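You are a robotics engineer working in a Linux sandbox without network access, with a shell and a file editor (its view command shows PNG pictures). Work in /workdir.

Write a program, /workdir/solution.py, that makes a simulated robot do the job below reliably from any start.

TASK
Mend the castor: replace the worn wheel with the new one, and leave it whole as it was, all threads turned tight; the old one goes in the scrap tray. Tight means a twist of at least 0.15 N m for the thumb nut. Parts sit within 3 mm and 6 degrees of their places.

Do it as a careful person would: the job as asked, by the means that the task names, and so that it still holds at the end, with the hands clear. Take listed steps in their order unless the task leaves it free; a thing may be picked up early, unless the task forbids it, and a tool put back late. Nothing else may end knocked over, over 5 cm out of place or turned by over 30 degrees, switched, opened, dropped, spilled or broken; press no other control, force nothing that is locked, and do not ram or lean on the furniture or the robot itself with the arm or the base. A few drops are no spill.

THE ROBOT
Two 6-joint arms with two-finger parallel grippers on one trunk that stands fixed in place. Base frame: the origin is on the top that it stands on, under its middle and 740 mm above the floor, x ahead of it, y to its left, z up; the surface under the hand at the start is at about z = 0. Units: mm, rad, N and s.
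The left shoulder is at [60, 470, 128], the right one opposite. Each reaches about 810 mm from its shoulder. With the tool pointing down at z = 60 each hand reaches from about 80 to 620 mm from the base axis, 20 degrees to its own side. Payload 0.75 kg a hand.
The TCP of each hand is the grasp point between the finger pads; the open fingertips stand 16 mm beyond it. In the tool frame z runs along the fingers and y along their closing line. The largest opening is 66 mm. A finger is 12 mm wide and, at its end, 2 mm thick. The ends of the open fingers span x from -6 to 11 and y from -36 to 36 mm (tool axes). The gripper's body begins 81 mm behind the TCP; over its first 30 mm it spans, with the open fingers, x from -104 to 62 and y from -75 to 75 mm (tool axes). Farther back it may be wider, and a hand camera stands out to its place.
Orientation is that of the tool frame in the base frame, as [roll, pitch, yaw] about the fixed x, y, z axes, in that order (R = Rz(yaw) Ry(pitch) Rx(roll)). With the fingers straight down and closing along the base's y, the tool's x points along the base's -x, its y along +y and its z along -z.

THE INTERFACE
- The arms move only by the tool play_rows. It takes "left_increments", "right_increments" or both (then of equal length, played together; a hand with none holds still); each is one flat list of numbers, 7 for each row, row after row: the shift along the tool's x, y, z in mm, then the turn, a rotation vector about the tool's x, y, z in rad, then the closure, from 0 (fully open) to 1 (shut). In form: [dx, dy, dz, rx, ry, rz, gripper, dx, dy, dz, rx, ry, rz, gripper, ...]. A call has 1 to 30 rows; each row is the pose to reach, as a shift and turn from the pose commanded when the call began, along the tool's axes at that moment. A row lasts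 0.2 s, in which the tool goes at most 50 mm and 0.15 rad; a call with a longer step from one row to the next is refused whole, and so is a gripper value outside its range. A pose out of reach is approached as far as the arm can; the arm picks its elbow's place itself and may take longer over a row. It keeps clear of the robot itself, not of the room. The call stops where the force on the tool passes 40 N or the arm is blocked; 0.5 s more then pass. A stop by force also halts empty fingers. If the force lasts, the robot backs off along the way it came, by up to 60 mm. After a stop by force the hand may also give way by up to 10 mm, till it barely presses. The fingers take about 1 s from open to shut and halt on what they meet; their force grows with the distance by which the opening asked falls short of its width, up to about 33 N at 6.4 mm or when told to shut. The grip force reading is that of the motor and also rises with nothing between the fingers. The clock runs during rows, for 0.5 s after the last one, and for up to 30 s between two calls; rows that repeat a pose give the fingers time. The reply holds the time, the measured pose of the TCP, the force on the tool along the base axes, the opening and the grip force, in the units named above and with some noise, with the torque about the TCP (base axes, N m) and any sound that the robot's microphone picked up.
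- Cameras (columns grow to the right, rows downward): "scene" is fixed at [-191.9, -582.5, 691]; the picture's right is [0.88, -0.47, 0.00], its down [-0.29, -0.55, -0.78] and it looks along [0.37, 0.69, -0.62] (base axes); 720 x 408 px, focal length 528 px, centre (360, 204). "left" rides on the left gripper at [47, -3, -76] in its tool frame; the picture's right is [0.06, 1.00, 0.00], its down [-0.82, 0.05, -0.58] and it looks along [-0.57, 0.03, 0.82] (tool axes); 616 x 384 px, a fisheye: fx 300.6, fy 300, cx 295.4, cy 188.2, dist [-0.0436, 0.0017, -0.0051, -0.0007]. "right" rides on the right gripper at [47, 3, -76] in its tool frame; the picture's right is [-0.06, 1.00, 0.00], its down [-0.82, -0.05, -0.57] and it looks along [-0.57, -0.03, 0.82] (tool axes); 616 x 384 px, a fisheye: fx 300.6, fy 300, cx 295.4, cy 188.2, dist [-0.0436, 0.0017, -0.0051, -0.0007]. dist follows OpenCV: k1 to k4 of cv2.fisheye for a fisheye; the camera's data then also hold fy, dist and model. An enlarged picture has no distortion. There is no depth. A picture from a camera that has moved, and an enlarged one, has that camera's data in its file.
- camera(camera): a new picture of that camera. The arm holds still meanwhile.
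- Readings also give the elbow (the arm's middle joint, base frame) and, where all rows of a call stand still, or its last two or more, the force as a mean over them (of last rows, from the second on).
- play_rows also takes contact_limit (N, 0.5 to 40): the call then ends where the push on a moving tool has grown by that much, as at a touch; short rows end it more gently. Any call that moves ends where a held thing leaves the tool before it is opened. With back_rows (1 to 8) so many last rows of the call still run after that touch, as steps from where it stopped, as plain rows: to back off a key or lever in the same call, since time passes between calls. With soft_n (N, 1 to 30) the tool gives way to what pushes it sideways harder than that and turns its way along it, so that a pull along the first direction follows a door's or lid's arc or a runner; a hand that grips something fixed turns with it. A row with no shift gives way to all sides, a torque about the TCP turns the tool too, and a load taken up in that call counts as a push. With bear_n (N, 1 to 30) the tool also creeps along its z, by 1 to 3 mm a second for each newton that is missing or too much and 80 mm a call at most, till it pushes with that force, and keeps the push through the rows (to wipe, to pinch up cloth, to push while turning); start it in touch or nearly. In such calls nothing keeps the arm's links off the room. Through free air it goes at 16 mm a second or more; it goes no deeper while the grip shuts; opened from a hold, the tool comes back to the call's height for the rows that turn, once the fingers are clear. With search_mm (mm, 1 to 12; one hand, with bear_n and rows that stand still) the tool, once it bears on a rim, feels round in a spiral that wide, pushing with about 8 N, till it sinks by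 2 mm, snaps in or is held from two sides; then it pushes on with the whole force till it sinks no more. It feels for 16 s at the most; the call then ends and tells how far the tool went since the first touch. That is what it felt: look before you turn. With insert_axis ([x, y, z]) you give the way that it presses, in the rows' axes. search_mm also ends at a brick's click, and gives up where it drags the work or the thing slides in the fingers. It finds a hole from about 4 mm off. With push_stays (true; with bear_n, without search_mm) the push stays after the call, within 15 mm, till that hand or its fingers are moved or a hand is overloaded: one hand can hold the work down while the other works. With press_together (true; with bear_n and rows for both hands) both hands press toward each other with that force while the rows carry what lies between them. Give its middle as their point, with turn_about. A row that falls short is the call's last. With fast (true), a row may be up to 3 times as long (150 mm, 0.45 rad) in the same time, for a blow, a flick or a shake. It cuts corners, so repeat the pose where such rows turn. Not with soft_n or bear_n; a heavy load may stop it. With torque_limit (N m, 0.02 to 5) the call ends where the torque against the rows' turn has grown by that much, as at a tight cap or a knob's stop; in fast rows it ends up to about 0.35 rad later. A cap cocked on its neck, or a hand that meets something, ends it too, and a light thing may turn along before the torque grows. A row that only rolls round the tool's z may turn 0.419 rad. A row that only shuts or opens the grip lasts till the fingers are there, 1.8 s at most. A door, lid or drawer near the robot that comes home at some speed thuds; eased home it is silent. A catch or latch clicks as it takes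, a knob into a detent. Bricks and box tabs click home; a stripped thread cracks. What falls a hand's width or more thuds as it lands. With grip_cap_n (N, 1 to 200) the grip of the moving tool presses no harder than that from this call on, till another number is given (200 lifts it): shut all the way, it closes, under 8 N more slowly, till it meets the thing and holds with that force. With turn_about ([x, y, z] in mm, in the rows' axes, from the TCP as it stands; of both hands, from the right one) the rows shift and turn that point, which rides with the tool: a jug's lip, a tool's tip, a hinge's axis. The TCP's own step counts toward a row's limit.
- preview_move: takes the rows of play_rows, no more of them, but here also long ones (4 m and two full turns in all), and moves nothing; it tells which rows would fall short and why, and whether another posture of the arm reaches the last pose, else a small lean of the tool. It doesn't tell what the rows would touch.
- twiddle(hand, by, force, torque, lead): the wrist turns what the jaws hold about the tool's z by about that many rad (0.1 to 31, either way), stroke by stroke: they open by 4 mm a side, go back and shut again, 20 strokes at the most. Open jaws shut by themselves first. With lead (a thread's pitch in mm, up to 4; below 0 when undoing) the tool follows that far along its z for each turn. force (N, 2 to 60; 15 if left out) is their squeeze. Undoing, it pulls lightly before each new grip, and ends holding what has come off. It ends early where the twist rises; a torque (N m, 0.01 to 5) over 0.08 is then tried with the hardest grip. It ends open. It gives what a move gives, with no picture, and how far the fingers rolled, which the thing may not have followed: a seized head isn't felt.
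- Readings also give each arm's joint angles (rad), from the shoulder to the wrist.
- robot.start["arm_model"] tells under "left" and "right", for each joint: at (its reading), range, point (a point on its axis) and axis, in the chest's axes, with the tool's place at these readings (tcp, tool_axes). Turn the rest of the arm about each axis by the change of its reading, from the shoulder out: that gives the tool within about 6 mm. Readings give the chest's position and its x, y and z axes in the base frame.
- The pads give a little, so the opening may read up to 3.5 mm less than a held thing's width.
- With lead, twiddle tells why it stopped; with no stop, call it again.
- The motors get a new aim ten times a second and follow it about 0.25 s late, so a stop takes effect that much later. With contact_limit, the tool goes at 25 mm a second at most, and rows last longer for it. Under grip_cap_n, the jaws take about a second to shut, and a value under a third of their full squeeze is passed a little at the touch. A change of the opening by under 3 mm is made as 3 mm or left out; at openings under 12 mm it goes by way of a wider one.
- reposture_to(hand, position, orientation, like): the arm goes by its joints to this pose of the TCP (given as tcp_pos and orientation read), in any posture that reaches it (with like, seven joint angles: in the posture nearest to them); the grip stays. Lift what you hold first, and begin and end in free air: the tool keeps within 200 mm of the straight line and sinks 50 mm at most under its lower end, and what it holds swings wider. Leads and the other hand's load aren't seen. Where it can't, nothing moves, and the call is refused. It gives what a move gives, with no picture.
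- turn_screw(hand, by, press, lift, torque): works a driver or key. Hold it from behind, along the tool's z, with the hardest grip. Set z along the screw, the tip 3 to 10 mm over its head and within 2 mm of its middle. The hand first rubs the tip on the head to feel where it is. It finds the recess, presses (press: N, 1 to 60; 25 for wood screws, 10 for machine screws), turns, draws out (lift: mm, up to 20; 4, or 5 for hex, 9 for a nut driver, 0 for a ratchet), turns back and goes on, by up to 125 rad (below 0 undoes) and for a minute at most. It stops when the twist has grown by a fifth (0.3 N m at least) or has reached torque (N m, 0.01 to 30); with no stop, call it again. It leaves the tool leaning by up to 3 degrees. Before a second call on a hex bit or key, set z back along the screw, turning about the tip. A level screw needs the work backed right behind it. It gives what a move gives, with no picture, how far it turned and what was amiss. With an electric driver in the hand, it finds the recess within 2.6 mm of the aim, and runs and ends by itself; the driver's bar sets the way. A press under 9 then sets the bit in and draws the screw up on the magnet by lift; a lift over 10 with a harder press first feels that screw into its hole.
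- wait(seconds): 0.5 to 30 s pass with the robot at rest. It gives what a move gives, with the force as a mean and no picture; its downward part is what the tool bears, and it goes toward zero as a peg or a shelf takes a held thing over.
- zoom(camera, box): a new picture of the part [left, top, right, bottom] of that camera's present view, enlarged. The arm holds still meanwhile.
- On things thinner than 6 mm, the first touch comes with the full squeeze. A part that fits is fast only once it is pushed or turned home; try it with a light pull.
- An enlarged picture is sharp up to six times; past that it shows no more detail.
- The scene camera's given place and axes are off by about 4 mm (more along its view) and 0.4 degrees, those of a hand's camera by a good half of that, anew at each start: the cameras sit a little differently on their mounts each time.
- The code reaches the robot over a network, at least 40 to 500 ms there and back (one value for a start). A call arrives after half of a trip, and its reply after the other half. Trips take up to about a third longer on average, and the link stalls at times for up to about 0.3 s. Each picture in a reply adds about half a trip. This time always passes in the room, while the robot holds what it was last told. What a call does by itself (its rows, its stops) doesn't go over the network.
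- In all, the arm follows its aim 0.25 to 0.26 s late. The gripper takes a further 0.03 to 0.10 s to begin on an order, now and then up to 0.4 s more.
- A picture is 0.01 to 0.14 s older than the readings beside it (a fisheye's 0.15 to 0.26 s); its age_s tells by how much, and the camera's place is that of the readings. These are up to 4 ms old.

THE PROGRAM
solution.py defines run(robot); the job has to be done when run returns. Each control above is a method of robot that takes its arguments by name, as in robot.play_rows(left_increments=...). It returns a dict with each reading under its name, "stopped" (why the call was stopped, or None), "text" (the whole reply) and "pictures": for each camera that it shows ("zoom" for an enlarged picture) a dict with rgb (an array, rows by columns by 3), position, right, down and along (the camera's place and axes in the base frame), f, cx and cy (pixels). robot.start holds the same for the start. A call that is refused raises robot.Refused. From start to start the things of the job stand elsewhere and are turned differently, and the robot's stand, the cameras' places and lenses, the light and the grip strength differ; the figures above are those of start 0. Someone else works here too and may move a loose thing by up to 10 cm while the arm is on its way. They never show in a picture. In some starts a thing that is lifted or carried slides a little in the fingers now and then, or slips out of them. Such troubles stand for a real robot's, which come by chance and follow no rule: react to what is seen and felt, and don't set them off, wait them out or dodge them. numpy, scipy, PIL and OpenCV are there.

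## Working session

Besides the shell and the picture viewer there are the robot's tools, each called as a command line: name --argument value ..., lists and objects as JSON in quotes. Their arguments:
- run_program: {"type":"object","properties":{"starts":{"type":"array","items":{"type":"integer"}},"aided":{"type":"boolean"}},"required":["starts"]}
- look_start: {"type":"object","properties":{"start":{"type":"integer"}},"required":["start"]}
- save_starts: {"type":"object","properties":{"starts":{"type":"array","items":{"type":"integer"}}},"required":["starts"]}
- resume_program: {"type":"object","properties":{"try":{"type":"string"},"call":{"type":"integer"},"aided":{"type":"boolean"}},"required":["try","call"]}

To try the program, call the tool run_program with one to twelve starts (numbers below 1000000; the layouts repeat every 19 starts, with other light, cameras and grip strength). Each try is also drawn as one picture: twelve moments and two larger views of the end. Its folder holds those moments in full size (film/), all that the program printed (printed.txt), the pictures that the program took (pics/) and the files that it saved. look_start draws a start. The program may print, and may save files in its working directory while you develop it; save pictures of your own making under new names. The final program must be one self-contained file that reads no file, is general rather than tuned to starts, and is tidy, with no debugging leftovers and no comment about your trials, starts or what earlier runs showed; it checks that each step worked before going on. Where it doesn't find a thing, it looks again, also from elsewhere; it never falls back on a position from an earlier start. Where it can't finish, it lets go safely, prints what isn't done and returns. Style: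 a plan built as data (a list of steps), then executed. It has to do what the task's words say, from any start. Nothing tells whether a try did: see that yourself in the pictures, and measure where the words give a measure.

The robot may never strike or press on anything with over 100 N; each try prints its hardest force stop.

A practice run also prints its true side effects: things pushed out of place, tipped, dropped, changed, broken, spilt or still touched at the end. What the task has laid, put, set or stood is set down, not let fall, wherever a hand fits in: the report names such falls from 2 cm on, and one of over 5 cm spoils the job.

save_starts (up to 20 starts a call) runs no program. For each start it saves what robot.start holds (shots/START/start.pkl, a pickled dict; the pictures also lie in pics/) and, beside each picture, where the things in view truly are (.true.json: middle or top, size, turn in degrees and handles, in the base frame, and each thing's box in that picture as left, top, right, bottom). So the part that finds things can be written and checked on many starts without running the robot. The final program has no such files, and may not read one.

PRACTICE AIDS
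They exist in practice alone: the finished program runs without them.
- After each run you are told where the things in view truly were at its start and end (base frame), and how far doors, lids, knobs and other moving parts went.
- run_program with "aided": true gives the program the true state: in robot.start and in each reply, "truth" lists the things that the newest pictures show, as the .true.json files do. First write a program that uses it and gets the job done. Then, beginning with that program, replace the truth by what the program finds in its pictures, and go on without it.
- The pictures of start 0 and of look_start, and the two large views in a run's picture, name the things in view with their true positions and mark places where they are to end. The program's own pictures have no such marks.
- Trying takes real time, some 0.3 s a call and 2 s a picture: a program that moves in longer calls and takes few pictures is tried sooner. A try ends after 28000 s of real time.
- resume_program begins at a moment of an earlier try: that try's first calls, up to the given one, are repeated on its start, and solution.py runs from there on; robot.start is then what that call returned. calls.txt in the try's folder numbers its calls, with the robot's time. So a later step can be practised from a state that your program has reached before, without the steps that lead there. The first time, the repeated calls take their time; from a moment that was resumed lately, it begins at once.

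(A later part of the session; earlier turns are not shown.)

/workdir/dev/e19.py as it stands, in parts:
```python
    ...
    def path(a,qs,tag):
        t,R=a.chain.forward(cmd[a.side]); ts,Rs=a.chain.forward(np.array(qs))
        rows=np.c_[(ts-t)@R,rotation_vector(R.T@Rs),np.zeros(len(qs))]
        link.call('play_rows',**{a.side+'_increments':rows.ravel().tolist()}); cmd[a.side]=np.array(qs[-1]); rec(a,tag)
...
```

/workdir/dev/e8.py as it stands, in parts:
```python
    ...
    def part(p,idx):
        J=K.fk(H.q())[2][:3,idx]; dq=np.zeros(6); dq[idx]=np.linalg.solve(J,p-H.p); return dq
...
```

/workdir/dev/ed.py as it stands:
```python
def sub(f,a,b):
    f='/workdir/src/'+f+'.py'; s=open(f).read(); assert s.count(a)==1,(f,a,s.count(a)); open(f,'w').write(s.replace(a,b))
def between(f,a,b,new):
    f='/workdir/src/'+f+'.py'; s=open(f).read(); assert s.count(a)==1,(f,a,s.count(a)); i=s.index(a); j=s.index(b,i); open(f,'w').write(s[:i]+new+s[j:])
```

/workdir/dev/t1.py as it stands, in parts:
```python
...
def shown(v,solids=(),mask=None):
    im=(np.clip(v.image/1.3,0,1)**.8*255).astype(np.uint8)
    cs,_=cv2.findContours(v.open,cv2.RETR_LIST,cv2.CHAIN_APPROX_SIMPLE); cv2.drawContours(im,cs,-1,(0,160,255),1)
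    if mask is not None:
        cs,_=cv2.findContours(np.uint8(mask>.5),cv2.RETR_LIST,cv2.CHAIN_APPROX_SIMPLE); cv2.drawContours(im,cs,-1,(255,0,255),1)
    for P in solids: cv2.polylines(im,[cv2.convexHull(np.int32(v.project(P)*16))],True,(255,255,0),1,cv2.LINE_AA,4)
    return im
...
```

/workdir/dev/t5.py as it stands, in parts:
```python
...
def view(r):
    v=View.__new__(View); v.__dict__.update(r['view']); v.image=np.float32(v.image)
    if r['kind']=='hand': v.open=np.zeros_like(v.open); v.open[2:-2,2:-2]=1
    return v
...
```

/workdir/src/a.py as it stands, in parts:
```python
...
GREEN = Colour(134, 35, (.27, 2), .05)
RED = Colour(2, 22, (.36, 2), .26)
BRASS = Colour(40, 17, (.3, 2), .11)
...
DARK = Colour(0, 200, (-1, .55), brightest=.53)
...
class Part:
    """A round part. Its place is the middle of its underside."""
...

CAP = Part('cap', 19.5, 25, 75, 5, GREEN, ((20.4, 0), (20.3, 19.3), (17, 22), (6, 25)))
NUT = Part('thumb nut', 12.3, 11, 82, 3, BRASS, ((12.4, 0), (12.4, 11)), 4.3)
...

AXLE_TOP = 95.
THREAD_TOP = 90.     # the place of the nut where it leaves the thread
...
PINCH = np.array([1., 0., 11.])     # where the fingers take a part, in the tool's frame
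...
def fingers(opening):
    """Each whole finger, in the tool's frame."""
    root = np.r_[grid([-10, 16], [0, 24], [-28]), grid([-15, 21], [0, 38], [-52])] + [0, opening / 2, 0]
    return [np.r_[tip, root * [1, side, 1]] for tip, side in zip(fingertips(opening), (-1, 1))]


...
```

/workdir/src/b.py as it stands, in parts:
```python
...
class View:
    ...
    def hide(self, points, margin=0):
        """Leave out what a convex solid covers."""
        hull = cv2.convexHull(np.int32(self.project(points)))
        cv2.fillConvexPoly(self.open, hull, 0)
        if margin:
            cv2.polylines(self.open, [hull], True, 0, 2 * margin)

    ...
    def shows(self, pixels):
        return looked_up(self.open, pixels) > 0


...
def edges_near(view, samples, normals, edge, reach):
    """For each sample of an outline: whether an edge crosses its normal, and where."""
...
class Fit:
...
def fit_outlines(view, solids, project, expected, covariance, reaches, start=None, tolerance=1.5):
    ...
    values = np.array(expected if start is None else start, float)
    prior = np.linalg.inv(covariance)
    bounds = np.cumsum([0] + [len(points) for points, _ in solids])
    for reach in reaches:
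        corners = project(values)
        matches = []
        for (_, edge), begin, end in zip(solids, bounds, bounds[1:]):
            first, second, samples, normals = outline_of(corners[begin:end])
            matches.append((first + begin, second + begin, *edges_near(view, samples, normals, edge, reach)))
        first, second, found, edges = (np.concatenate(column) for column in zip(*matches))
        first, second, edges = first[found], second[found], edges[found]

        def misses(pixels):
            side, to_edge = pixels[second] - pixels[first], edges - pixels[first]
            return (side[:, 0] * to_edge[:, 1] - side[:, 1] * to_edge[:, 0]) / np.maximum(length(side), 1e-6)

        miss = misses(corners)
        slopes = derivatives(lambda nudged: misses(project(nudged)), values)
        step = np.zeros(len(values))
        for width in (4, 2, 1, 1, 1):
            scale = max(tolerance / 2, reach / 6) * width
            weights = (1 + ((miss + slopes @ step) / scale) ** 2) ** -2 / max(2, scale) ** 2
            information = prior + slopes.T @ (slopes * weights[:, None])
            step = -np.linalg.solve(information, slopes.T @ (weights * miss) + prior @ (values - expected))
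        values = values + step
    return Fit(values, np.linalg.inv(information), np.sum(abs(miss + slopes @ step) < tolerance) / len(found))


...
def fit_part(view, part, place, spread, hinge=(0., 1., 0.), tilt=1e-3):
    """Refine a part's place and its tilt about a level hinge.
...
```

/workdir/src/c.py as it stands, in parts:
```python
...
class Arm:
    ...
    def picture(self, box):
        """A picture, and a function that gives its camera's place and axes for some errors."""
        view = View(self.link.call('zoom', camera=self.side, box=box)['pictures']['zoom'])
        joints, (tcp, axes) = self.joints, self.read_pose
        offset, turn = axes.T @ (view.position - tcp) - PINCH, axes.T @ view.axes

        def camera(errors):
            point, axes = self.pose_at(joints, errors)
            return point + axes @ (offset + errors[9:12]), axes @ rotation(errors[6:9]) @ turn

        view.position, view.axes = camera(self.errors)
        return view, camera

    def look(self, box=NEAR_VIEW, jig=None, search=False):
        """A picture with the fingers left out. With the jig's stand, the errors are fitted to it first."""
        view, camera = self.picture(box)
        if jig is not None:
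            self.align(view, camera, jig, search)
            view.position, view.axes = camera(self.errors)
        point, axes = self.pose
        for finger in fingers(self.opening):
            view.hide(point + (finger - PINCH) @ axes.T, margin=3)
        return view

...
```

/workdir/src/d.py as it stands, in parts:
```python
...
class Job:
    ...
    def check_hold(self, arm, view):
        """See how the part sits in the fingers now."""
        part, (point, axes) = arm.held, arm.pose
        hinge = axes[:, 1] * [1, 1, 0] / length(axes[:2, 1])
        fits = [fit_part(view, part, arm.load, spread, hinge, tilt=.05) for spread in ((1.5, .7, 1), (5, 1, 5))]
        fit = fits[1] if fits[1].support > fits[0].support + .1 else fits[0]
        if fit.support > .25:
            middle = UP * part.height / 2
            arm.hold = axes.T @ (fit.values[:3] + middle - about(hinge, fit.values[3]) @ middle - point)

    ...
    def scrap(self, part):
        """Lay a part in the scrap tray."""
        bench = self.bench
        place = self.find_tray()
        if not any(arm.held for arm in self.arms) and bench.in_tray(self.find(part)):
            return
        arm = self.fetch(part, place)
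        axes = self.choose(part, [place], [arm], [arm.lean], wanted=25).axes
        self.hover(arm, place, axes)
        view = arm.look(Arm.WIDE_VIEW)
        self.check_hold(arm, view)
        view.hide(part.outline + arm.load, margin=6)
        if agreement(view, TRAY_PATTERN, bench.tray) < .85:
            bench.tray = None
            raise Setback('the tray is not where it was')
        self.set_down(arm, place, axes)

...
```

```bash
cd /workdir && cat dev/hook.py; cat dev/lg.sh; cat dev/ed.py; cat dev/t1.py; cat dev/ds.py; cat dev/t5.py; ls runs | tail -12
```

```text
# ---- development hook
import sys as _sys, time as _time, pickle as _pickle
np.set_printoptions(precision=1,suppress=True,linewidth=200)
_L=open('log.txt','w'); _N=[0]; _J=[None]; _T=[None]; _t0=_time.time(); _V=[]
def _say(*a): print(*a,file=_L,flush=True)
def _who():
    f=_sys._getframe(2); n=[]
    while f:
        if f.f_code.co_name not in ('play','follow','attempt','run','<module>','_call','_init') and not f.f_code.co_name.startswith(('_','<')) and f.f_code.co_filename==_who.__code__.co_filename: n.append(f.f_code.co_name)
        f=f.f_back
    return '.'.join(n[::-1][1:])
_oc=Link.call
def _call(self,name,**k):
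    r=_oc(self,name,**k); _N[0]+=1; J=_J[0]
    if r.get('truth'): _T[0]=r['truth']
    if name=='play_rows':
        A=[a for a in J.arms if a.side+'_increments' in k][0]; p,ax=A.pose; o=J.bench.axle(0) if J.bench.jig is not None else 0
        s='%d %.0fs %s %s n%d %s y%.2f t%.1f F%s T%.2f w%.1f'%(_N[0],r['time_s'],A.side[0],_who(),len(k[A.side+'_increments'])//7,p-o,np.arctan2(-ax[0,1],ax[1,1]),np.degrees(np.arccos(min(1,-ax[2,2]))),A.read('wrist_force').round().astype(int),A.wrist_twist,A.opening)
        if A.held: s+=' load%s'%(A.load-o)
        near=[t for t in (_T[0] or []) if 'foot_top_z' in t and 'centre' in t and t['name'] not in('leaflet','scrap tray') and (A.held and t['name'].endswith(A.held.name) or 'nut' in _who() and t['name']=='thumb nut')]
        for t in near: s+=' true[%d %d %d t%d y%d]'%(t['centre'][0]-_C[0],t['centre'][1]-_C[1],t['foot_top_z'][0],t['tilt'],t['yaw'])
        if r['stopped']: s+=' STOP '+r['stopped'][15:90]
        s+=''.join(' |'+l[:130] for l in r['text'].split('\n') if l.startswith('heard') or 'out of reach' in l or 'first touch' in l)
        _say(s)
    else: _say('%d %s %s'%(_N[0],name,_who()))
    return r
Link.call=_call
_C=np.zeros(2)
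_oi=Job.__init__
def _init(self,robot):
    _oi(self,robot); _J[0]=self
    for t in robot.start.get('truth') or []:
        if t['name']=='hub cap' and 'centre' in t: _C[:]=t['centre'][:2]
Job.__init__=_init
def _draw(view,solids,tag):
    im=(np.clip(view.image/1.3,0,1)**.8*255).astype(np.uint8)
    for P in solids: cv2.polylines(im,[cv2.convexHull(np.int32(np.clip(view.project(P),-5000,5000)*16))],True,(255,255,0),1,cv2.LINE_AA,4)
    cv2.putText(im,tag,(4,20),0,.7,(255,0,255),2); cv2.imwrite('o%03d.jpg'%_N[0],im[...,::-1])
_of=fit_part
def fit_part(view,part,place,spread,hinge=(0.,1.,0.),tilt=1e-3):
    f=_of(view,part,place,spread,hinge,tilt); o=_J[0].bench.axle(0); m=UP*part.height/2
    _say('     fit',part.name,'from',place-o,'to',f.values[:3]-o,'tilt %.1f sup %.2f'%(np.degrees(f.values[3]),f.support),[(t['centre'][0]-_C[0],t['centre'][1]-_C[1],t['foot_top_z'][0],t['tilt']) for t in (_T[0] or []) if t['name'].endswith(part.name) and 'foot_top_z' in t and 'centre' in t].__repr__().replace('np.float64','').replace('.0',''))
    _V.append((_N[0],part.name,view.position,view.axes,view.focal,view.centre,np.array(place),spread,np.array(hinge),tilt,f.values,f.support,o,_C.copy(),[t for t in (_T[0] or []) if t['name'].endswith(part.name) and 'centre' in t],cv2.imencode('.png',view.open)[1]))
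    _draw(view,[(part.outline-m)@about(hinge,f.values[3]).T+m+f.values[:3]],'%d %s %.2f'%(_N[0],part.name,f.support))
    return f
_oa=Arm.align
def _align(self,view,camera,jig,search):
    b=self.pose[0]; _oa(self,view,camera,jig,search); _say('     align',self.pose[0]-b,*((np.degrees(self.errors[:9]),self.errors[9:]) if search else ()))
Arm.align=_align
_oat=attempt
def attempt(job,step):
    _say('=====',step.title,'real %.0f s'%(_time.time()-_t0)); ok=_oat(job,step); B=job.bench
    if step.action is Job.survey: _say('jig',B.jig,'tray',B.tray,'leaflet',B.leaflet,'new',B.places.get(NEW_WHEEL))
    _pickle.dump(_V,open('fits.pkl','wb'))
    return ok
_os=Setback.__init__
def _sinit(self,*a): _say('!!!!!',*a); _os(self,*a)
Setback.__init__=_sinit
_or=run
def run(robot):
    _or(robot); print('calls',_N[0],'robot time',_J[0].link.readings['time_s'],'real %.0f'%(_time.time()-_t0))
#!/bin/bash
# lg.sh run from-pattern n [skip]
awk -v p="$2" '$0~p{f=1} f' /workdir/runs/$1/log.txt | tail -n +$((${4:-0}+1)) | head -$3 | sed -E 's/\.glide//; s/\.look\.picture//; s/slide_on/so/; s/work_nut/wn/; s/ +/ /g; s/\[ /[/g; s/thumb //; s/\(left hand\)|\(right hand\)//' | cut -c1-${W:-175}
def sub(f,a,b):
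    f='/workdir/src/'+f+'.py'; s=open(f).read(); assert s.count(a)==1,(f,a,s.count(a)); open(f,'w').write(s.replace(a,b))
def between(f,a,b,new):
    f='/workdir/src/'+f+'.py'; s=open(f).read(); assert s.count(a)==1,(f,a,s.count(a)); i=s.index(a); j=s.index(b,i); open(f,'w').write(s[:i]+new+s[j:])
import sys,json,pickle,time,glob
from PIL import Image
for f in 'abcd': exec(open(f'/workdir/src/{f}.py').read())
np.set_printoptions(precision=2,suppress=True,linewidth=170)
C={0:(190,30),1:(140,30),2:(240,80),3:(240,-20),4:(240,-20),5:(90,80),6:(140,30),7:(140,30),8:(290,-120),9:(140,-20),10:(240,-20),11:(190,-20),12:(290,30),13:(190,80),14:(240,30),15:(240,-20),16:(140,30),17:(290,-70),18:(240,-70)}
def truth(s):
    T={}
    for f in glob.glob(f'shots/{s}/pics/*.true.json'):
        d=json.load(open(f))
        for t in (d if isinstance(d,list) else d['things']):
            if 'centre' in t: T[t['name']]=t
    return T
def load(f):
    f=f.rsplit('.',1)[0]; d=json.load(open(f+'.json')); d['rgb']=np.array(Image.open(f+'.png').convert('RGB')); return d
def sheet(ims,cols,out,k=1):
    H=max(i.shape[0] for i in ims);W=max(i.shape[1] for i in ims)
    S=np.zeros((H*((len(ims)+cols-1)//cols),W*cols,3),np.uint8)
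    for n,i in enumerate(ims): S[H*(n//cols):H*(n//cols)+i.shape[0],W*(n%cols):W*(n%cols)+i.shape[1]]=i
    Image.fromarray(cv2.resize(S,None,fx=k,fy=k,interpolation=cv2.INTER_AREA)).save(out)
def shown(v,solids=(),mask=None):
    im=(np.clip(v.image/1.3,0,1)**.8*255).astype(np.uint8)
    cs,_=cv2.findContours(v.open,cv2.RETR_LIST,cv2.CHAIN_APPROX_SIMPLE); cv2.drawContours(im,cs,-1,(0,160,255),1)
    if mask is not None:
        cs,_=cv2.findContours(np.uint8(mask>.5),cv2.RETR_LIST,cv2.CHAIN_APPROX_SIMPLE); cv2.drawContours(im,cs,-1,(255,0,255),1)
    for P in solids: cv2.polylines(im,[cv2.convexHull(np.int32(v.project(P)*16))],True,(255,255,0),1,cv2.LINE_AA,4)
    return im
if __name__=='__main__':
  for s in range(19):
    st=pickle.load(open(f'shots/{s}/start.pkl','rb')); v=View(st['pictures']['scene']); T=truth(s); c=np.array([*C[s],0.]); t=time.time()
    j,sc=best_stand([v],JIG_PATTERN,[*WORK_AREA[0],-np.pi],[*WORK_AREA[1],np.pi]); f=fit_stand(v,JIG_SOLIDS,j,10); o=f.values-c
    tr,sc2=best_stand([v],TRAY_PATTERN,[*WORK_AREA[0],-np.pi/2],[*WORK_AREA[1],np.pi/2]); g=fit_stand(v,TRAY_SOLIDS,tr,15)
    lf,sc3=best_stand([v],LEAFLET_PATTERN,[*WORK_AREA[0],-.7],[*WORK_AREA[1]+[150,0],.7])
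    L=T.get('leaflet',{'centre':[375,-41],'yaw':-81}); a=np.radians(L['yaw']+90); l0=np.array([L['centre'][0]-96.5*np.cos(a),L['centre'][1]-96.5*np.sin(a),a])
    W=sightings(v,NEW_WHEEL,[(0,lambda p:leaflet_distance(np.linspace(v.position,p,60),lf).min()>0)])
    print(s,'jig',j-c,'%.2f'%sc,o,'%.2f'%f.support,'| tray',tr-c-o+[0,240,0],'%.2f'%sc2,g.values-c-o+[0,240,0],'%.2f'%g.support,'| leaf',lf-l0-o,'%.2f'%sc3,'| wheel',[((w.values[:2]-T['new wheel']['centre'][:2]-o[:2]).round(),round(w.support,2)) for w in W],'%.1fs'%(time.time()-t))
  for h in ('left','right'):
    K=Chain(st['arm_model'][h],np.array(st['chest position'])); q=np.random.default_rng(0).uniform([-1,-.5,.3,-1,.5,-3],[1.3,1,2,1,2,3],(200,6)); q2,_=K.inverse(*K.forward(q)); print(abs(q2-q).max(0)*1000)
    print(K.inverse(np.array(st[h+'_tcp_pos']),Rotation.from_euler('xyz',st[h+'_orientation']).as_matrix()),st[h+'_joint angles'])
import sys,re; sys.path.insert(0,'/workdir/dev')
from t1 import *
def dataset(pats,want=lambda r:True):
    out=[]
    for f in sorted(sum((glob.glob(f'/workdir/runs/{p}*/fits.pkl') for p in pats),[])):
        d=f.rsplit('/',1)[0]; seen=set(); files=dict(zip([int(l.split()[0]) for l in open(d+'/log.txt') if re.match(r'\d+ (zoom|camera)',l)],sorted(glob.glob(d+'/pics/*.png'),key=lambda f:int(f.split('/')[-1].split('_')[0]))[3:]))
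        for n,name,pos,axes,focal,centre,place,spread,hinge,tilt,values,sup,o,c,tr,mask in pickle.load(open(f,'rb')):
            if (n,name) in seen or not tr: continue
            seen.add((n,name)); t=tr[0]
            true=np.array([t['centre'][0]-c[0]+o[0],t['centre'][1]-c[1]+o[1],t['foot_top_z'][0]],float)
            kind='hand' if tilt>.01 else 'axle' if apart(true,o)<8 else 'bench'
            r=dict(run=d.split('/')[-1],n=n,name=name,place=place,spread=spread,hinge=hinge,values=values,sup=sup,o=o,true=true,kind=kind,tilt=t['tilt'],overjig=apart(true,o)<10)
            if not want(r): continue
            p=[files[n]]
            v=View(load(p[0])); v.position,v.axes=pos,axes; v.open=cv2.imdecode(mask,0); r['view']=v; out.append(r)
    return out
PARTS={p.name:p for p in (CAP,NUT,SPACER,WORN_WHEEL,NEW_WHEEL)}
if __name__=='__main__':
    D=dataset(['022','025','026'],lambda r:r['kind']=='hand' and r['overjig'] and r['tilt']<4)
    for name in PARTS:
        E=[]
        for r in D:
            if r['name']==name:
                x=np.cross(r['hinge'],UP); e=r['values'][:3]-r['true']; E.append([e@x,e@r['hinge'],e[2]])
        if E: E=np.array(E); print(name,len(E),'mean',E.mean(0),'sd',E.std(0),'max',abs(E).max(0))
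    ims=[]
    for name in ('thumb nut','spacer','cap'):
        S=[r for r in D if r['name']==name][1::3][:7]
        for r in S:
            c=np.int32(r['view'].project(r['true']+UP*PARTS[name].height/2)); im=shown(r['view']); h=130 if name=='cap' else 85
            ims.append(cv2.resize(im[max(0,c[1]-h):c[1]+h,c[0]-h:c[0]+h],(255,255),interpolation=cv2.INTER_CUBIC))
    sheet(ims,7,'v/s.png')
from ds import *
import os
if not os.path.exists('/tmp/ds.pkl') or 'new' in sys.argv:
    D=dataset(['022','025','026'],lambda r:r['tilt']<4 or r['tilt']>176)
    for r in D: v=r['view']; v.image=np.float16(v.image); r['view']=v.__dict__
    pickle.dump(D,open('/tmp/ds.pkl','wb'))
D=pickle.load(open('/tmp/ds.pkl','rb'))
def view(r):
    v=View.__new__(View); v.__dict__.update(r['view']); v.image=np.float32(v.image)
    if r['kind']=='hand': v.open=np.zeros_like(v.open); v.open[2:-2,2:-2]=1
    return v
if __name__=='__main__':
  for name,part in PARTS.items():
    for kind in ('hand','axle','bench'):
        E=[]; S=[]; t=time.time()
        for r in D:
            if r['name']!=name or r['kind']!=kind or length(r['place']-r['true'])>9 or kind=='hand' and not r['overjig']: continue
            v=view(r)
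            if length(v.position-r['true'])>400: continue
            f=fit_part(v,part,r['place'],(2.5,.8,3),r['hinge'],.04) if kind=='hand' else fit_part(v,part,r['place'],r['spread'])
            x=np.cross(r['hinge'],UP) if kind=='hand' else (v.position-r['true'])*[-1,-1,0]/apart(v.position,r['true']); e=f.values[:3]-r['true']; E.append([e@x,e@np.cross(UP,x),e[2],np.degrees(f.values[3])]); S.append(f.support)
        if E: E=np.array(E); print('%-10s %-5s %3d'%(name,kind,len(E)),'mean',E.mean(0),'sd',E.std(0),'max',abs(E).max(0),'sup',np.percentile(S,[0,10,50]),'%.2fs'%((time.time()-t)/len(E)))
025_start0
025_start1
025_start5
025_start8
026_start1
026_start10
026_start2
026_start4
026_start5
026_start6
026_start7
026_start9
```

```bash
cd /workdir && grep -h "feel_in" runs/02[56]*/log.txt | sed -E 's/.*(fit|press_cap)\.slide_on.feel_in n5//' | cut -c1-260 | head -50; grep -h -i "spiral\|first touch" runs/026*/calls.txt | head -5 | cut -c1-400
```

```text
161 329s l slide_on.feel_in n5 [-0.5  0.6 63.6] y-0.00 t1.9 F[ 1 -5  6] T0.01 w57.0 load[-0.6  0.1 51.7] true[0 0 51 t2 y142] |the left tool went since the first touch: [-2.6, 2.1, -41.8]
188 375s l slide_on.feel_in n5 [-0.8 -0.9 84.1] y-0.00 t0.1 F[ 0 -1  4] T0.01 w29.7 load[-0.4 -0.8 77.5] true[0 -1 77 t0 y-90] STOP 5 (left hand): it sank and bears again, or is held from two sides; the comm |the left tool went since the first touch: [-0.3, 0.
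190 387s l slide_on.feel_in n5 [-1.2  0.7 81.4] y-0.01 t0.7 F[ 0 -3  3] T0.01 w29.7 load[-0.8  0.8 74.8] true[0 1 74 t0 y-90] STOP 5 (left hand): it sank and bears again, or is held from two sides; the comm |the left tool went since the first touch: [-0.4, 1.6
214 431s l slide_on.feel_in n5 [-0.4  0.1 97.1] y-0.00 t0.8 F[ 0 -2  3] T0.04 w23.7 load[-0.6  0.5 89.5] true[0 0 90 t0 y180] STOP 5 (left hand): it sank and bears again, or is held from two sides; the comm |the left tool went since the first touch: [-0.5, 0.4
198 464s l slide_on.feel_in n5 [-0.2 -0.5 61.6] y0.00 t8.8 F[-2  3 -1] T0.01 w55.8 load[-0.7 -0.8 51.8] true[0 -1 52 t1 y29] STOP 5 (left hand): it sank and bears again, or is held from two sides; the comm |the left tool went since the first touch: [-0.4, 0.0,
236 542s l slide_on.feel_in n5 [ 0.9 -1.  84.5] y0.01 t9.2 F[-1  9 10] T-0.05 w28.5 load[-0.5 -1.1 74.9] true[0 -1 74 t1 y-72] |the left tool went since the first touch: [-0.1, 0.1, -2.9]
263 603s l slide_on.feel_in n5 [ 1.1  0.  96.5] y-0.02 t9.5 F[-7 10  8] T-0.00 w24.0 load[ 0.  -0.2 88.4] true[0 0 90 t0 y70] |the left tool went since the first touch: [0.1, 0.1, -0.8]
241 520s l slide_on.feel_in n5 [-0.8  0.  63.3] y0.01 t26.3 F[0 0 2] T-0.02 w57.0 load[-0.5  0.  51.5] true[0 0 52 t1 y-164] STOP 5 (left hand): it sank and bears again, or is held from two sides; the comm |the left tool went since the first touch: [-1.1, 1.7,
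280 606s l slide_on.feel_in n5 [ 0.8 -0.7 81.8] y0.04 t26.1 F[ 0 -3  6] T-0.04 w29.2 load[ 0.2 -0.8 75.5] true[0 -1 74 t0 y-95] |the left tool went since the first touch: [0.0, 0.5, -2.9]
199 365s r slide_on.feel_in n5 [-1.1  1.1 83.8] y-0.00 t0.3 F[0 2 2] T-0.01 w29.8 load[-0.5  1.5 77.5] true[0 1 77 t0 y-87] STOP 5 (right hand): it sank and bears again, or is held from two sides; the com |the right tool went since the first touch: [-1.6, 1.1,
201 373s r slide_on.feel_in n5 [-1.   0.5 80.8] y0.00 t0.3 F[-2 -3  0] T-0.03 w29.8 load[-0.4  0.9 74.5] true[0 0 74 t0 y-87] STOP 5 (right hand): it sank and bears again, or is held from two sides; the com |the right tool went since the first touch: [0.2, -0.
324 593s r slide_on.feel_in n5 [ 1.9  1.5 82.3] y0.00 t0.8 F[ 0 -1  4] T0.02 w37.8 load[ 2.1  1.3 74.3] true[1 1 74 t6 y-78] STOP 5 (right hand): it sank and bears again, or is held from two sides; the com |the right tool went since the first touch: [-2.1, 0.0
233 522s l slide_on.feel_in n5 [-0.8  0.9 84.8] y0.02 t8.3 F[-2  2 -2] T-0.00 w28.5 load[-1.   0.8 75. ] true[0 1 74 t1 y-71] STOP 5 (left hand): it sank and bears again, or is held from two sides; the comm |the left tool went since the first touch: [-0.5, 1.7
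186 343s r slide_on.feel_in n5 [-0.3  0.7 80.9] y0.00 t0.2 F[2 3 6] T0.02 w29.8 load[-0.6  0.7 74.7] true[0 1 74 t0 y-90] STOP 5 (right hand): it sank and bears again, or is held from two sides; the com |the right tool went since the first touch: [-0.2, 0.1, -
310 550s l slide_on.feel_in n5 [-0.4  0.8 82.9] y0.01 t3.5 F[ 0  2 -4] T-0.00 w38.9 load[ 0.3  0.4 74.3] true[-1 1 74 t3 y-90] STOP 5 (left hand): it sank and bears again, or is held from two sides; the comm |the left tool went since the first touch: [-0.6, 3.
154 352s l slide_on.feel_in n5 [-0.3 -0.1 62.4] y-0.01 t0.8 F[ 3 -3  4] T-0.04 w56.0 load[-0.8 -0.2 51.2] true[0 0 52 t0 y125] STOP 5 (left hand): it sank and bears again, or is held from two sides; the comm |the left tool went since the first touch: [-1.4, 1.
181 408s l slide_on.feel_in n5 [-1.2 -0.8 84.3] y-0.01 t8.5 F[ 1 -1  4] T-0.00 w28.8 load[-0.1 -0.6 77.9] true[1 0 77 t1 y-66] STOP 5 (left hand): it sank and bears again, or is held from two sides; the comm |the left tool went since the first touch: [-1.0, 1.
183 417s l slide_on.feel_in n5 [-1.2 -0.7 81.4] y-0.02 t9.2 F[ 1 -2  3] T-0.01 w28.8 load[-0.3 -0.4 74.9] true[1 0 74 t0 y-67] STOP 5 (left hand): it sank and bears again, or is held from two sides; the comm |the left tool went since the first touch: [0.0, -0.
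298 656s l slide_on.feel_in n5 [ 3.5 -0.6 81.4] y-0.03 t1.9 F[ 1 -1  4] T-0.03 w38.8 load[ 4.  -0.6 73.8] true[3 0 74 t2 y-92] STOP 5 (left hand): it sank and bears again, or is held from two sides; the comm |the left tool went since the first touch: [3.7, 1.9
172 336s r slide_on.feel_in n5 [ 0.5 -0.1 63.3] y-0.00 t17.2 F[-3 -4 -2] T0.02 w55.6 load[-0.6  0.3 51.6] true[0 0 51 t2 y24] STOP 5 (right hand): it sank and bears again, or is held from two sides; the com |the right tool went since the first touch: [-0.8, -3
202 394s l slide_on.feel_in n5 [-2.2  0.5 86.1] y-0.01 t1.8 F[-2  5 -2] T-0.01 w28.3 load[-0.9 -0.3 78.3] true[0 0 76 t2 y-111] STOP 5 (left hand): it sank and bears again, or is held from two sides; the comm |the left tool went since the first touch: [-1.8, 1
204 406s l slide_on.feel_in n5 [-2.1  1.  83.7] y-0.01 t3.6 F[-1  2 -2] T-0.00 w28.3 load[-0.8  0.  75.9] true[0 1 73 t4 y-111] STOP 5 (left hand): it sank and bears again, or is held from two sides; the comm |the left tool went since the first touch: [-0.4, 1
206 424s l slide_on.feel_in n5 [-1.9  0.  83.4] y0.01 t3.5 F[0 6 7] T-0.02 w28.3 load[-0.6 -0.9 75.6] true[0 0 74 t3 y-110] |the left tool went since the first touch: [0.1, -0.4, -0.2]
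318 677s l slide_on.feel_in n5 [-0.3 -0.9 84.7] y0.04 t26.7 F[-2 -2  8] T-0.01 w29.6 load[-0.1 -0.7 76. ] true[0 -1 74 t0 y-87] |the left tool went since the first touch: [0.3, 0.5, -3.0]
320 696s l slide_on.feel_in n5 [-0.8 -0.8 84.6] y0.14 t26.2 F[5 4 6] T0.06 w29.6 load[-0.5 -0.6 75.9] true[0 -1 74 t1 y-81] |the left tool went since the first touch: [-0.8, 0.2, 0.1]
349 755s l slide_on.feel_in n5 [  0.   -0.1 100.3] y0.02 t26.2 F[-1 -1  0] T0.06 w24.4 load[-0.4 -0.3 89.5] true[0 0 90 t0 y-61] STOP 5 (left hand): it sank and bears again, or is held from two sides; the comm |the left tool went since the first touch: [-1.2, 
214 508s l slide_on.feel_in n5 [-0.2 -0.  62.8] y-0.01 t8.2 F[-1  1  0] T-0.04 w56.0 load[-1.1 -0.3 51.7] true[0 0 51 t2 y131] STOP 5 (left hand): it sank and bears again, or is held from two sides; the comm |the left tool went since the first touch: [-0.8, 0.
242 569s l slide_on.feel_in n5 [-3.4  0.7 81.9] y-0.00 t8.9 F[ 0 -1  0] T0.01 w28.6 load[-1.1  0.7 75.6] true[0 1 74 t1 y-108] STOP 5 (left hand): it sank and bears again, or is held from two sides; the comm |the left tool went since the first touch: [-0.4, 1.
244 588s l slide_on.feel_in n5 [-3.8  0.8 81.8] y0.01 t8.9 F[  6 -11   6] T0.00 w28.6 load[-1.4  0.6 75.5] true[0 1 74 t2 y-107] |the left tool went since the first touch: [-0.5, 0.7, -0.1]
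202 444s l slide_on.feel_in n5 [-1.   0.3 64.3] y0.00 t35.2 F[-1  1  1] T-0.03 w56.8 load[-0.3  0.  51.6] true[0 0 51 t2 y-86] STOP 5 (left hand): it sank and bears again, or is held from two sides; the comm |the left tool went since the first touch: [-0.7, 1.
258 540s l slide_on.feel_in n5 [ 0.9 -0.4 97.7] y0.01 t17.6 F[0 0 2] T0.05 w23.8 load[ 0.3 -0.2 88.9] true[0 0 90 t0 y-143] STOP 5 (left hand): it sank and bears again, or is held from two sides; the comm |the left tool went since the first touch: [0.5, 1.6, -
380 860s l slide_on.feel_in n5 [ 0.2 -0.2 82.4] y0.01 t9.0 F[ 1 -1  2] T-0.00 w38.9 load[ 0.8  0.1 73.1] true[-1 0 74 t3 y-89] STOP 5 (left hand): it sank and bears again, or is held from two sides; the comm |the left tool went since the first touch: [-0.2, 0.
235 499s l slide_on.feel_in n5 [-2.2  0.5 83.1] y0.02 t16.6 F[ 2  2 10] T0.04 w29.2 load[-0.9  0.6 76. ] true[-1 0 74 t1 y-79] |the left tool went since the first touch: [-0.3, 1.2, 0.0]
```

```bash
cd /workdir && dev/lg.sh 026_start6 "put the thumb nut on" 30; echo; dev/lg.sh 026_start2 "put the cap on" 60
```

```text
===== put the nut on the axle real 244 s
249 597s l fetch.hover.cross n14 [76.9 223.6 137.3] y-0.00 t8.6 F[3 -5 0] T-0.00 w46.5
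250 598s l fetch.open n1 [77. 224.4 137.1] y-0.00 t8.7 F[4 -4 0] T-0.01 w40.6
251 zoom fetch.confirm
 fit nut from [75.5 226. 0.1] to [76.1 226.1 0. ] tilt -0.0 sup 1.00 [((76), (225), 0, 0)]
252 602s l fetch.settle n10 [74.3 226.3 30.4] y-0.00 t8.8 F[-1 1 2] T0.01 w40.6
253 603s l fetch.settle.trim n2 [74.8 227.4 29.4] y0.00 t8.8 F[-1 3 0] T0.03 w40.6
254 604s l fetch.settle.trim n2 [76.6 224.2 28.6] y-0.00 t8.0 F[0 0 2] T-0.01 w40.6
255 605s l fetch.settle.trim n2 [75.4 225.7 28.5] y-0.00 t8.3 F[1 -1 1] T0.04 w40.6
256 zoom fetch.confirm
 fit nut from [76.1 226.1 0. ] to [75.3 225.5 -1.6] tilt -0.0 sup 0.93 [((76), (225), 0, 0)]
257 607s l fetch.settle n2 [76.7 225.7 23.2] y0.00 t8.2 F[0 0 3] T-0.03 w40.6
258 610s l fetch.settle n7 [75.4 227.3 7.6] y0.00 t8.8 F[1 0 2] T-0.01 w40.6
259 611s l fetch.settle.trim n2 [75.1 225.1 7.2] y0.00 t8.9 F[0 0 2] T-0.00 w40.6
260 612s l fetch.shut n1 [75. 225.3 6.9] y0.00 t9.0 F[1 -2 6] T-0.04 w23.8
261 616s l fetch.take_hold.lift n13 [74.8 226.1 75.4] y0.01 t8.8 F[1 -1 -5] T0.03 w23.8 load[75.2 226. 66.8] true[76 226 68 t0 y-34]
262 619s l fetch.take_hold.lift n12 [74.2 225.3 136. ] y0.01 t8.8 F[1 -2 -4] T0.02 w23.8 load[74.6 225.3 127.5] true[75 225 129 t0 y-34]
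263 624s l hover.cross n20 [0.4 -1.5 131.2] y0.00 t8.4 F[-2 4 -2] T0.01 w23.8 load[0.8 -1.4 122.7] true[1 -1 123 t1 y-34]
264 zoom so
 align [-0.1 0. -0.1]
 fit nut from [0.7 -1.4 122.5] to [0.8 -1.4 122.6] tilt -0.2 sup 0.52 [((1), (-2), 123, 1)]
 fit nut from [0.7 -1.4 122.5] to [0.9 -1.4 122.4] tilt -0.3 sup 0.54 [((1), (-2), 123, 1)]
265 626s l so.settle n6 [0.6 0.9 113.3] y-0.00 t8.3 F[0 -2 2] T-0.02 w23.8 load[1.1 0.9 104.8] true[1 1 105 t1 y-35]
266 zoom so
 align [0. 0.1 0.1]
 fit nut from [1.1 1. 104.9] to [1.1 0.9 104.5] tilt -0.8 sup 0.42 [((1), (1), 105, 1)]
 fit nut from [1.1 1. 104.9] to [3.5 1.2 100. ] tilt -0.1 sup 0.54 [((1), (1), 105, 1)]
267 628s l so.settle n2 [-2.8 -0.2 109.9] y0.00 t8.7 F[1 -4 1] T0.00 w23.8 load[0.1 -0.1 96.5] true[-2 0 102 t1 y-34]
268 630s l so.settle n2 [-3.2 0.4 113.4] y0.00 t8.7 F[0 -1 -4] T-0.00 w23.8 load[-0.4 0.4 100. ] true[-3 0 105 t0 y-34]
269 631s l so.settle.trim n2 [-2.6 -1.5 115.6] y0.00 t8.6 F[2 -6 -2] T0.01 w23.8 load[0.2 -1.7 102.2] true[-2 -1 108 t0 y-34]

===== put the cap on real 235 s
273 600s l fetch.hover.cross n17 [0.1 124.4 138. ] y-0.00 t0.3 F[4 -5 1] T0.01 w40.6
274 602s l fetch.open n1 [0.2 124.7 137.9] y-0.00 t0.3 F[3 -4 0] T0.03 w54.6
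275 zoom fetch.confirm
 fit cap from [0.4 124.1 -1.3] to [1.5 124.2 -2.7] tilt -0.0 sup 0.81 [((1), (124), 0, 0)]
276 605s l fetch.settle n10 [1.3 124.6 42.1] y0.01 t0.4 F[0 -1 3] T-0.00 w54.6
277 zoom fetch.confirm
 fit cap from [1.5 124.2 -2.7] to [1.7 124. -3.1] tilt 0.0 sup 0.72 [((1), (124), 0, 0)]
278 607s l fetch.settle n2 [0.2 124.1 32.6] y-0.00 t0.6 F[0 0 2] T0.03 w54.6
279 608s l fetch.settle.trim n2 [1.5 122.6 32.4] y-0.00 t0.2 F[1 -1 3] T0.02 w54.6
280 611s l fetch.settle n10 [4. 123.6 7.7] y0.00 t0.4 F[1 0 2] T0.03 w54.6
281 612s l fetch.settle.trim n2 [1.6 124.4 6.8] y-0.00 t0.4 F[0 -1 1] T-0.05 w54.6
282 614s l fetch.shut n1 [1.2 124.8 6.7] y0.00 t0.5 F[1 -2 6] T0.02 w38.8
283 618s l fetch.take_hold.lift n13 [1. 126.5 76.1] y0.01 t0.5 F[1 0 -4] T0.06 w38.8 load[1.5 126.6 66.4] true[1 127 69 t0 y-90]
284 621s l fetch.take_hold.lift n12 [1.2 126.8 134.7] y0.01 t0.5 F[2 -1 -4] T0.02 w38.8 load[1.7 126.9 124.9] true[1 127 128 t0 y-90]
285 625s l hover.cross n13 [-2.2 -1.8 133.9] y-0.00 t0.4 F[-3 6 -1] T0.02 w38.8 load[-1.6 -1.7 124.1] true[-4 -2 127 t0 y-91]
286 zoom so
 align [-0.4 -0.1 0. ]
 fit cap from [-2. -1.8 124.1] to [-2.7 -1.8 126. ] tilt -1.7 sup 0.55 [((-3), (-2), 127, 0)]
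 fit cap from [-2. -1.8 124.1] to [-2.8 -1.8 126.2] tilt -2.2 sup 0.55 [((-3), (-2), 127, 0)]
287 628s l so.settle n7 [2.3 0.3 112.9] y-0.00 t0.2 F[1 -1 2] T-0.03 w38.8 load[2.6 0.3 105.1] true[1 0 106 t1 y-91]
288 629s l so.settle.trim n2 [-0.8 0.9 112.4] y-0.00 t0.6 F[0 0 0] T-0.01 w38.8 load[-0.6 1. 104.6] true[-1 1 106 t0 y-91]
289 zoom so
 align [0. 0.1 0.2]
 fit cap from [-0.6 1.1 104.9] to [-1.2 1.3 105.1] tilt -3.2 sup 0.65 [((-1), (1), 106, 0)]
 fit cap from [-0.6 1.1 104.9] to [-0.9 1.3 105. ] tilt -2.2 sup 0.65 [((-1), (1), 106, 0)]
290 632s l so.settle n5 [-0.8 -1.1 109.3] y-0.00 t0.2 F[1 0 2] T-0.00 w38.8 load[-0.5 -0.8 101.7] true[-2 -1 102 t0 y-91]
291 633s l so.settle n2 [-0.5 -0.9 105.2] y-0.00 t0.3 F[1 -2 2] T-0.02 w38.8 load[-0.1 -0.6 97.6] true[-1 -1 98 t1 y-91]
292 634s l so.settle.trim n2 [0.1 -0. 104.3] y0.00 t0.4 F[0 0 1] T-0.02 w38.8 load[0.5 0.2 96.8] true[-1 0 97 t1 y-91]
293 636s l so.settle n2 [-1. 0.5 105.6] y-0.00 t0.2 F[-2 4 -1] T-0.00 w38.8 load[-0.6 0.8 98. ] true[-2 1 99 t0 y-91]
294 637s l so.settle.trim n2 [-0.3 -0.4 107. ] y-0.00 t0.1 F[-4 5 0] T0.03 w38.8 load[0.1 -0.2 99.4] true[-1 0 100 t0 y-91]
295 639s l so n7 [0.6 0.3 98.7] y-0.00 t0.4 F[0 1 2] T-0.01 w38.8 load[1. 0.6 91.1] true[0 0 91 t1 y-91]
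296 642s l so n7 [-1.1 -1.2 91.6] y-0.00 t0.9 F[0 -1 3] T-0.02 w38.8 load[-0.6 -1. 84.1] true[-2 -1 84 t1 y-91]
297 644s l so n7 [-0.1 -2.5 89.3] y-0.00 t1.8 F[0 -1 16] T-0.01 w38.8 load[0.4 -2.5 81.8] true[-1 -2 81 t2 y-91]
298 656s l so.feel_in n5 [3.5 -0.6 81.4] y-0.03 t1.9 F[1 -1 4] T-0.03 w38.8 load[4. -0.6 73.8] true[3 0 74 t2 y-92] STOP 5 : it sank and bears again, or is held from two sides
299 657s l let_go.open n2 [3.5 -0.6 81.4] y-0.03 t1.9 F[0 -2 2] T-0.02 w38.8
300 658s l let_go.open n1 [3.7 -1.2 81.5] y-0.03 t2.1 F[2 -3 1] T0.02 w54.8
301 661s l let_go.lift n8 [3.1 0.1 132.8] y-0.02 t1.7 F[0 0 -5] T0.01 w54.8
302 zoom let_go.confirm
 align [0. -0.3 -0.2]
 fit cap from [0. 0. 75.] to [4.1 -0.2 71.8] tilt -0.0 sup 1.00 [((2), (0), 74, 0)]
===== press the cap home real 266 s
303 664s l hover.cross n6 [0.9 0.3 134.3] y-0.01 t0.1 F[-3 5 -2] T-0.01 w54.8
304 zoom look.picture
 align [-0. 0.1 0.1]
305 666s l open n1 [0.8 -0.1 134.7] y-0.01 t0.2 F[-2 6 -2] T-0.01 w13.2
306 668s l settle n6 [-0.3 -2.3 114.8] y0.00 t0.1 F[1 0 3] T-0.01 w13.2
307 670s l settle.trim n2 [-1.1 -0.2 112.8] y0.00 t0.5 F[1 -2 1] T0.02 w13.2
308 671s l n2 [0. 0.9 106.8] y-0.00 t0.2 F[0 -1 2] T-0.04 w13.2
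309 672s l n2 [0.1 0.6 103. ] y0.00 t0.1 F[0 0 3] T-0.02 w13.2
310 673s l n2 [0.3 0.2 102.5] y0.00 t0.3 F[0 2 15] T0.01 w14.0
311 675s l n2 [0.2 -0. 102.5] y0.00 t0.7 F[-1 2 19] T-0.03 w14.0
312 676s l n2 [0.7 -0.3 102.6] y0.00 t1.2 F[-2 5 27] T0.01 w14.6
313 677s l n2 [0.8 -0.8 102.5] y0.00 t1.5 F[-4 8 34] T-0.02 w15.0
314 679s l n2 [0.6 -0.1 102.9] y0.00 t1.8 F[-2 4 3] T-0.00 w13.6 STOP 2 : the force on the tool passed its limit at 46 N (the readings
!!!!! the left hand was stopped on its way
315 681s l lift n6 [-0.2 -0.6 131.4] y0.00 t1.5 F[1 -1 -3] T0.02 w12.8 |heard: snap
316 683s l hover.cross n6 [0.8 0. 135.9] y-0.01 t0.2 F[-3 5 -2] T0.01 w12.8
317 zoom look.picture
 align [0. 0.1 0.1]
```

```bash
cd /workdir && cat > /tmp/e1.py <<'EOF'
import sys; sys.path.insert(0,'/workdir/dev')
from ed import *
between('a',"CAP = Part(","AXLE_TOP = 95.",'''CAP = Part('cap', 19.5, 25, 75, 5, GREEN, ((19.8, 0), (19.7, 20.9), (17, 22), (6, 25)))
NUT = Part('thumb nut', 12.3, 11, 82, 3, BRASS, ((12.6, 0), (12.6, 11)), 4.2)
SPACER = Part('spacer', 15, 8, 74, 1, DARK, ((15.2, 0), (15.2, 8)), 4.4)
WORN_WHEEL = Part('worn wheel', 28.5, 22, 52, 5, DARK, ((25.6, 0), (28.9, 4), (28.9, 18), (25.6, 22)))
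NEW_WHEEL = Part('new wheel', 28.5, 22, 52, 5, RED, ((20.1, 22),), 7.4)

''')
sub('b',"""        first, second, found, edges = (np.concatenate(column) for column in zip(*matches))
""","""        first, second, shown, found, edges = (np.concatenate(column) for column in zip(*matches))
""")
sub('b',"""            matches.append((first + begin, second + begin, *edges_near(view, samples, normals, edge, reach)))
""","""            matches.append((first + begin, second + begin, view.shows(samples),
                            *edges_near(view, samples, normals, edge, reach)))
""")
sub('b',"""    return Fit(values, np.linalg.inv(information), np.sum(abs(miss + slopes @ step) < tolerance) / len(found))
""","""    support = np.sum(abs(miss + slopes @ step) < 2 * tolerance) / max(shown.sum(), .7 * len(shown))
    return Fit(values, np.linalg.inv(information), support)
""")
sub('c',"""        \"\"\"A picture with the fingers left out. With the jig's stand, the errors are fitted to it first.\"\"\"
""","""        \"\"\"A picture with empty fingers left out. With the jig's stand, the errors are fitted to it first.\"\"\"
""")
sub('c',"""            view.position, view.axes = camera(self.errors)
        point, axes = self.pose
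        for finger in fingers(self.opening):
            view.hide(point + (finger - PINCH) @ axes.T, margin=3)
        return view
""","""            view.position, view.axes = camera(self.errors)
        if not self.held:
            self.hide_fingers(view)
        return view

    def hide_fingers(self, view):
        point, axes = self.pose
        for finger in fingers(self.opening):
            view.hide(point + (finger - PINCH) @ axes.T, margin=3)
""")
sub('d',"""        fits = [fit_part(view, part, arm.load, spread, hinge, tilt=.05) for spread in ((1.5, .7, 1), (5, 1, 5))]
        fit = fits[1] if fits[1].support > fits[0].support + .1 else fits[0]
        if fit.support > .25:
""","""        fit = fit_part(view, part, arm.load, (2.5, .8, 3), hinge, tilt=.04)
        if fit.support > .3:
""")
sub('d',"""        view.hide(part.outline + arm.load, margin=6)
""","""        view.hide(part.outline + arm.load, margin=6)
        arm.hide_fingers(view)
""")
EOF
python3 /tmp/e1.py && cd dev && python3 t5.py
```

```text
cap        hand   20 mean [-0.23 -0.04 -0.17 -0.42] sd [0.34 0.39 0.49 0.3 ] max [0.8  0.82 1.36 1.1 ] sup [0.99 0.99 1.  ] 0.04s
cap        axle   46 mean [-0.2  0.  -0.  -0. ] sd [0.15 0.13 0.28 0.  ] max [0.46 0.4  0.6  0.  ] sup [0.9 1.  1. ] 0.04s
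cap        bench  46 mean [ 0.36 -0.65 -0.17 -0.  ] sd [1.64 1.16 0.51 0.  ] max [2.98 2.29 1.21 0.  ] sup [0.85 0.88 0.97] 0.01s
thumb nut  hand   26 mean [-0.54 -0.05  0.01 -0.17] sd [0.4  0.3  0.38 0.43] max [1.29 0.62 0.85 0.98] sup [0.89 0.95 0.99] 0.04s
thumb nut  axle   73 mean [-0.36  0.05  1.25 -0.  ] sd [0.33 0.29 1.48 0.  ] max [0.97 0.89 7.53 0.  ] sup [0.64 0.88 0.96] 0.05s
thumb nut  bench  41 mean [-0.6  -0.2   0.05 -0.  ] sd [0.98 0.96 0.51 0.  ] max [3.27 3.25 1.63 0.  ] sup [0.9  0.93 0.96] 0.02s
spacer     hand   28 mean [-0.56 -0.12  0.03 -0.4 ] sd [0.33 0.34 0.34 0.6 ] max [1.07 0.97 1.   1.94] sup [0.81 0.84 0.91] 0.05s
spacer     axle   13 mean [-0.38 -0.12  0.43 -0.  ] sd [0.39 0.36 0.14 0.  ] max [1.1  0.57 0.67 0.  ] sup [0.93 0.94 0.97] 0.05s
spacer     bench  43 mean [-1.31  0.01  0.29 -0.  ] sd [1.16 1.48 0.63 0.  ] max [4.02 3.78 1.57 0.  ] sup [0.8  0.84 0.92] 0.03s
worn wheel bench  13 mean [ 0.04  0.25  0.01 -0.  ] sd [2.68 0.98 0.66 0.  ] max [4.07 1.96 1.65 0.  ] sup [0.99 1.   1.  ] 0.01s
new wheel  hand   28 mean [-0.4  -0.04 -0.23  0.36] sd [0.33 0.36 0.34 0.3 ] max [1.01 0.57 0.88 0.95] sup [1. 1. 1.] 0.04s
new wheel  axle   14 mean [-0.16 -0.02  0.19  0.  ] sd [0.28 0.32 0.19 0.  ] max [0.67 0.49 0.65 0.  ] sup [0.95 0.95 0.97] 0.03s
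new wheel  bench  30 mean [-0.98  0.11 -0.13  0.  ] sd [1.25 1.92 0.73 0.  ] max [3.07 6.01 1.67 0.  ] sup [1. 1. 1.] 0.02s
```

```bash
cd /workdir && cat dev/t6.py; cat dev/t4.py | head -40
```

```text
from t5 import *
ims=[]
for r in D:
    part=PARTS[r['name']]
    if length(r['place']-r['true'])>9 or r['kind']=='hand' : continue
    v=view(r)
    if length(v.position-r['true'])>400: continue
    f=fit_part(v,part,r['place'],r['spread'])
    if f.support<.7 and sum(t==(r['run'],r['name']) for t,_ in ims)<2:
        c=np.int32(v.project(r['true']+UP*part.height/2)); im=shown(v); h=int(part.radius*1.7*v.focal/length(v.position-r['true']))
        for P,_ in part.solids:
            for p in outline_of(v.project(P+f.values[:3]))[2][::3]: im[int(np.clip(p[1]+.5,0,im.shape[0]-1)),int(np.clip(p[0]+.5,0,im.shape[1]-1))]=(255,0,255)
        im=cv2.resize(im[max(0,c[1]-h):c[1]+h,max(0,c[0]-h):c[0]+h],(255,255),interpolation=cv2.INTER_CUBIC); cv2.putText(im,'%s %d %.2f'%(r['run'],r['n'],f.support),(2,14),0,.5,(255,0,0)); ims.append(((r['run'],r['name']),im))
print(len(ims)); sheet([i for _,i in ims[:21]],7,'../v/s.png')
import sys; sys.path.insert(0,'dev')
from t1 import *
class R: pass
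for s in range(19):
    st=pickle.load(open(f'shots/{s}/start.pkl','rb')); T=truth(s); r=R(); r.start=st; J=Job(r); B=J.bench; t=time.time()
    B.jig=np.array([*C[s],0.]); B.tray=B.jig+[0,-240,0]
    v=View(st['pictures']['scene']); B.tray[2]=best_stand([v],TRAY_PATTERN,[*WORK_AREA[0],-np.pi/2],[*WORK_AREA[1],np.pi/2])[0][2]
    L=T.get('leaflet',{'centre':[375,-41],'yaw':-81}); a=np.radians(L['yaw']+90); B.leaflet=np.array([L['centre'][0]-96.5*np.cos(a),L['centre'][1]-96.5*np.sin(a),a])
    B.places={p:B.axle(p.seat) for p in (CAP,NUT,SPACER,WORN_WHEEL)}; B.places[NEW_WHEEL]=at_height(T['new wheel']['centre'],0)
    out=[]
    def g(x): return '%s%.2f/%.1f(%.0f)'%(x.arm.side[0],x.lean,x.yaw,x.cost)
    try:
        out.append('cal '+' '.join(g(J.choose(CAP,[B.axle(165)],[A],wanted=30)) for A in J.arms)); J.busy=[J.arms[1]]
        for p in (CAP,NUT,SPACER):
            if p is NUT: A,ln,y=J.nut_turner(True); out.append('turn %s%.2f %.1f..%.1f'%(A.side[0],ln,*y))
            else: x=J.choose(p,[B.places[p],None]); A,ln=x.arm,x.lean; out.append(g(x))
            J.busy=[A]; A.lean=ln; B.unsure={p}; x=B.parking(A,p,ln); sp=x.place; B.places[p]=sp; B.unsure=set(); out.append('>%d,%d(%.0f)'%(*(sp-B.axle(0))[:2],x.cost))
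        tp=at_height(B.tray,4); x=J.choose(WORN_WHEEL,[B.places[WORN_WHEEL],tp]); out.append('W '+g(x)+'>'+g(J.choose(WORN_WHEEL,[tp],[x.arm],[x.lean],25))); B.places[WORN_WHEEL]=tp; J.busy=[x.arm]
        for p in (NEW_WHEEL,SPACER,NUT,CAP):
            x=J.choose(p,[B.places[p],B.axle(p.seat)]); out.append(p.name[:3]+' '+g(x)); B.places[p]=B.axle(p.seat); J.busy=[x.arm]
    except Setback as e: out.append(str(e))
    print(s,' '.join(out),'%.1fs'%(time.time()-t))
print([A.solve(np.array([230,380*np.sign(A.chain.shoulder[1]),300.]),attitude(0,0)) for A in J.arms])
```

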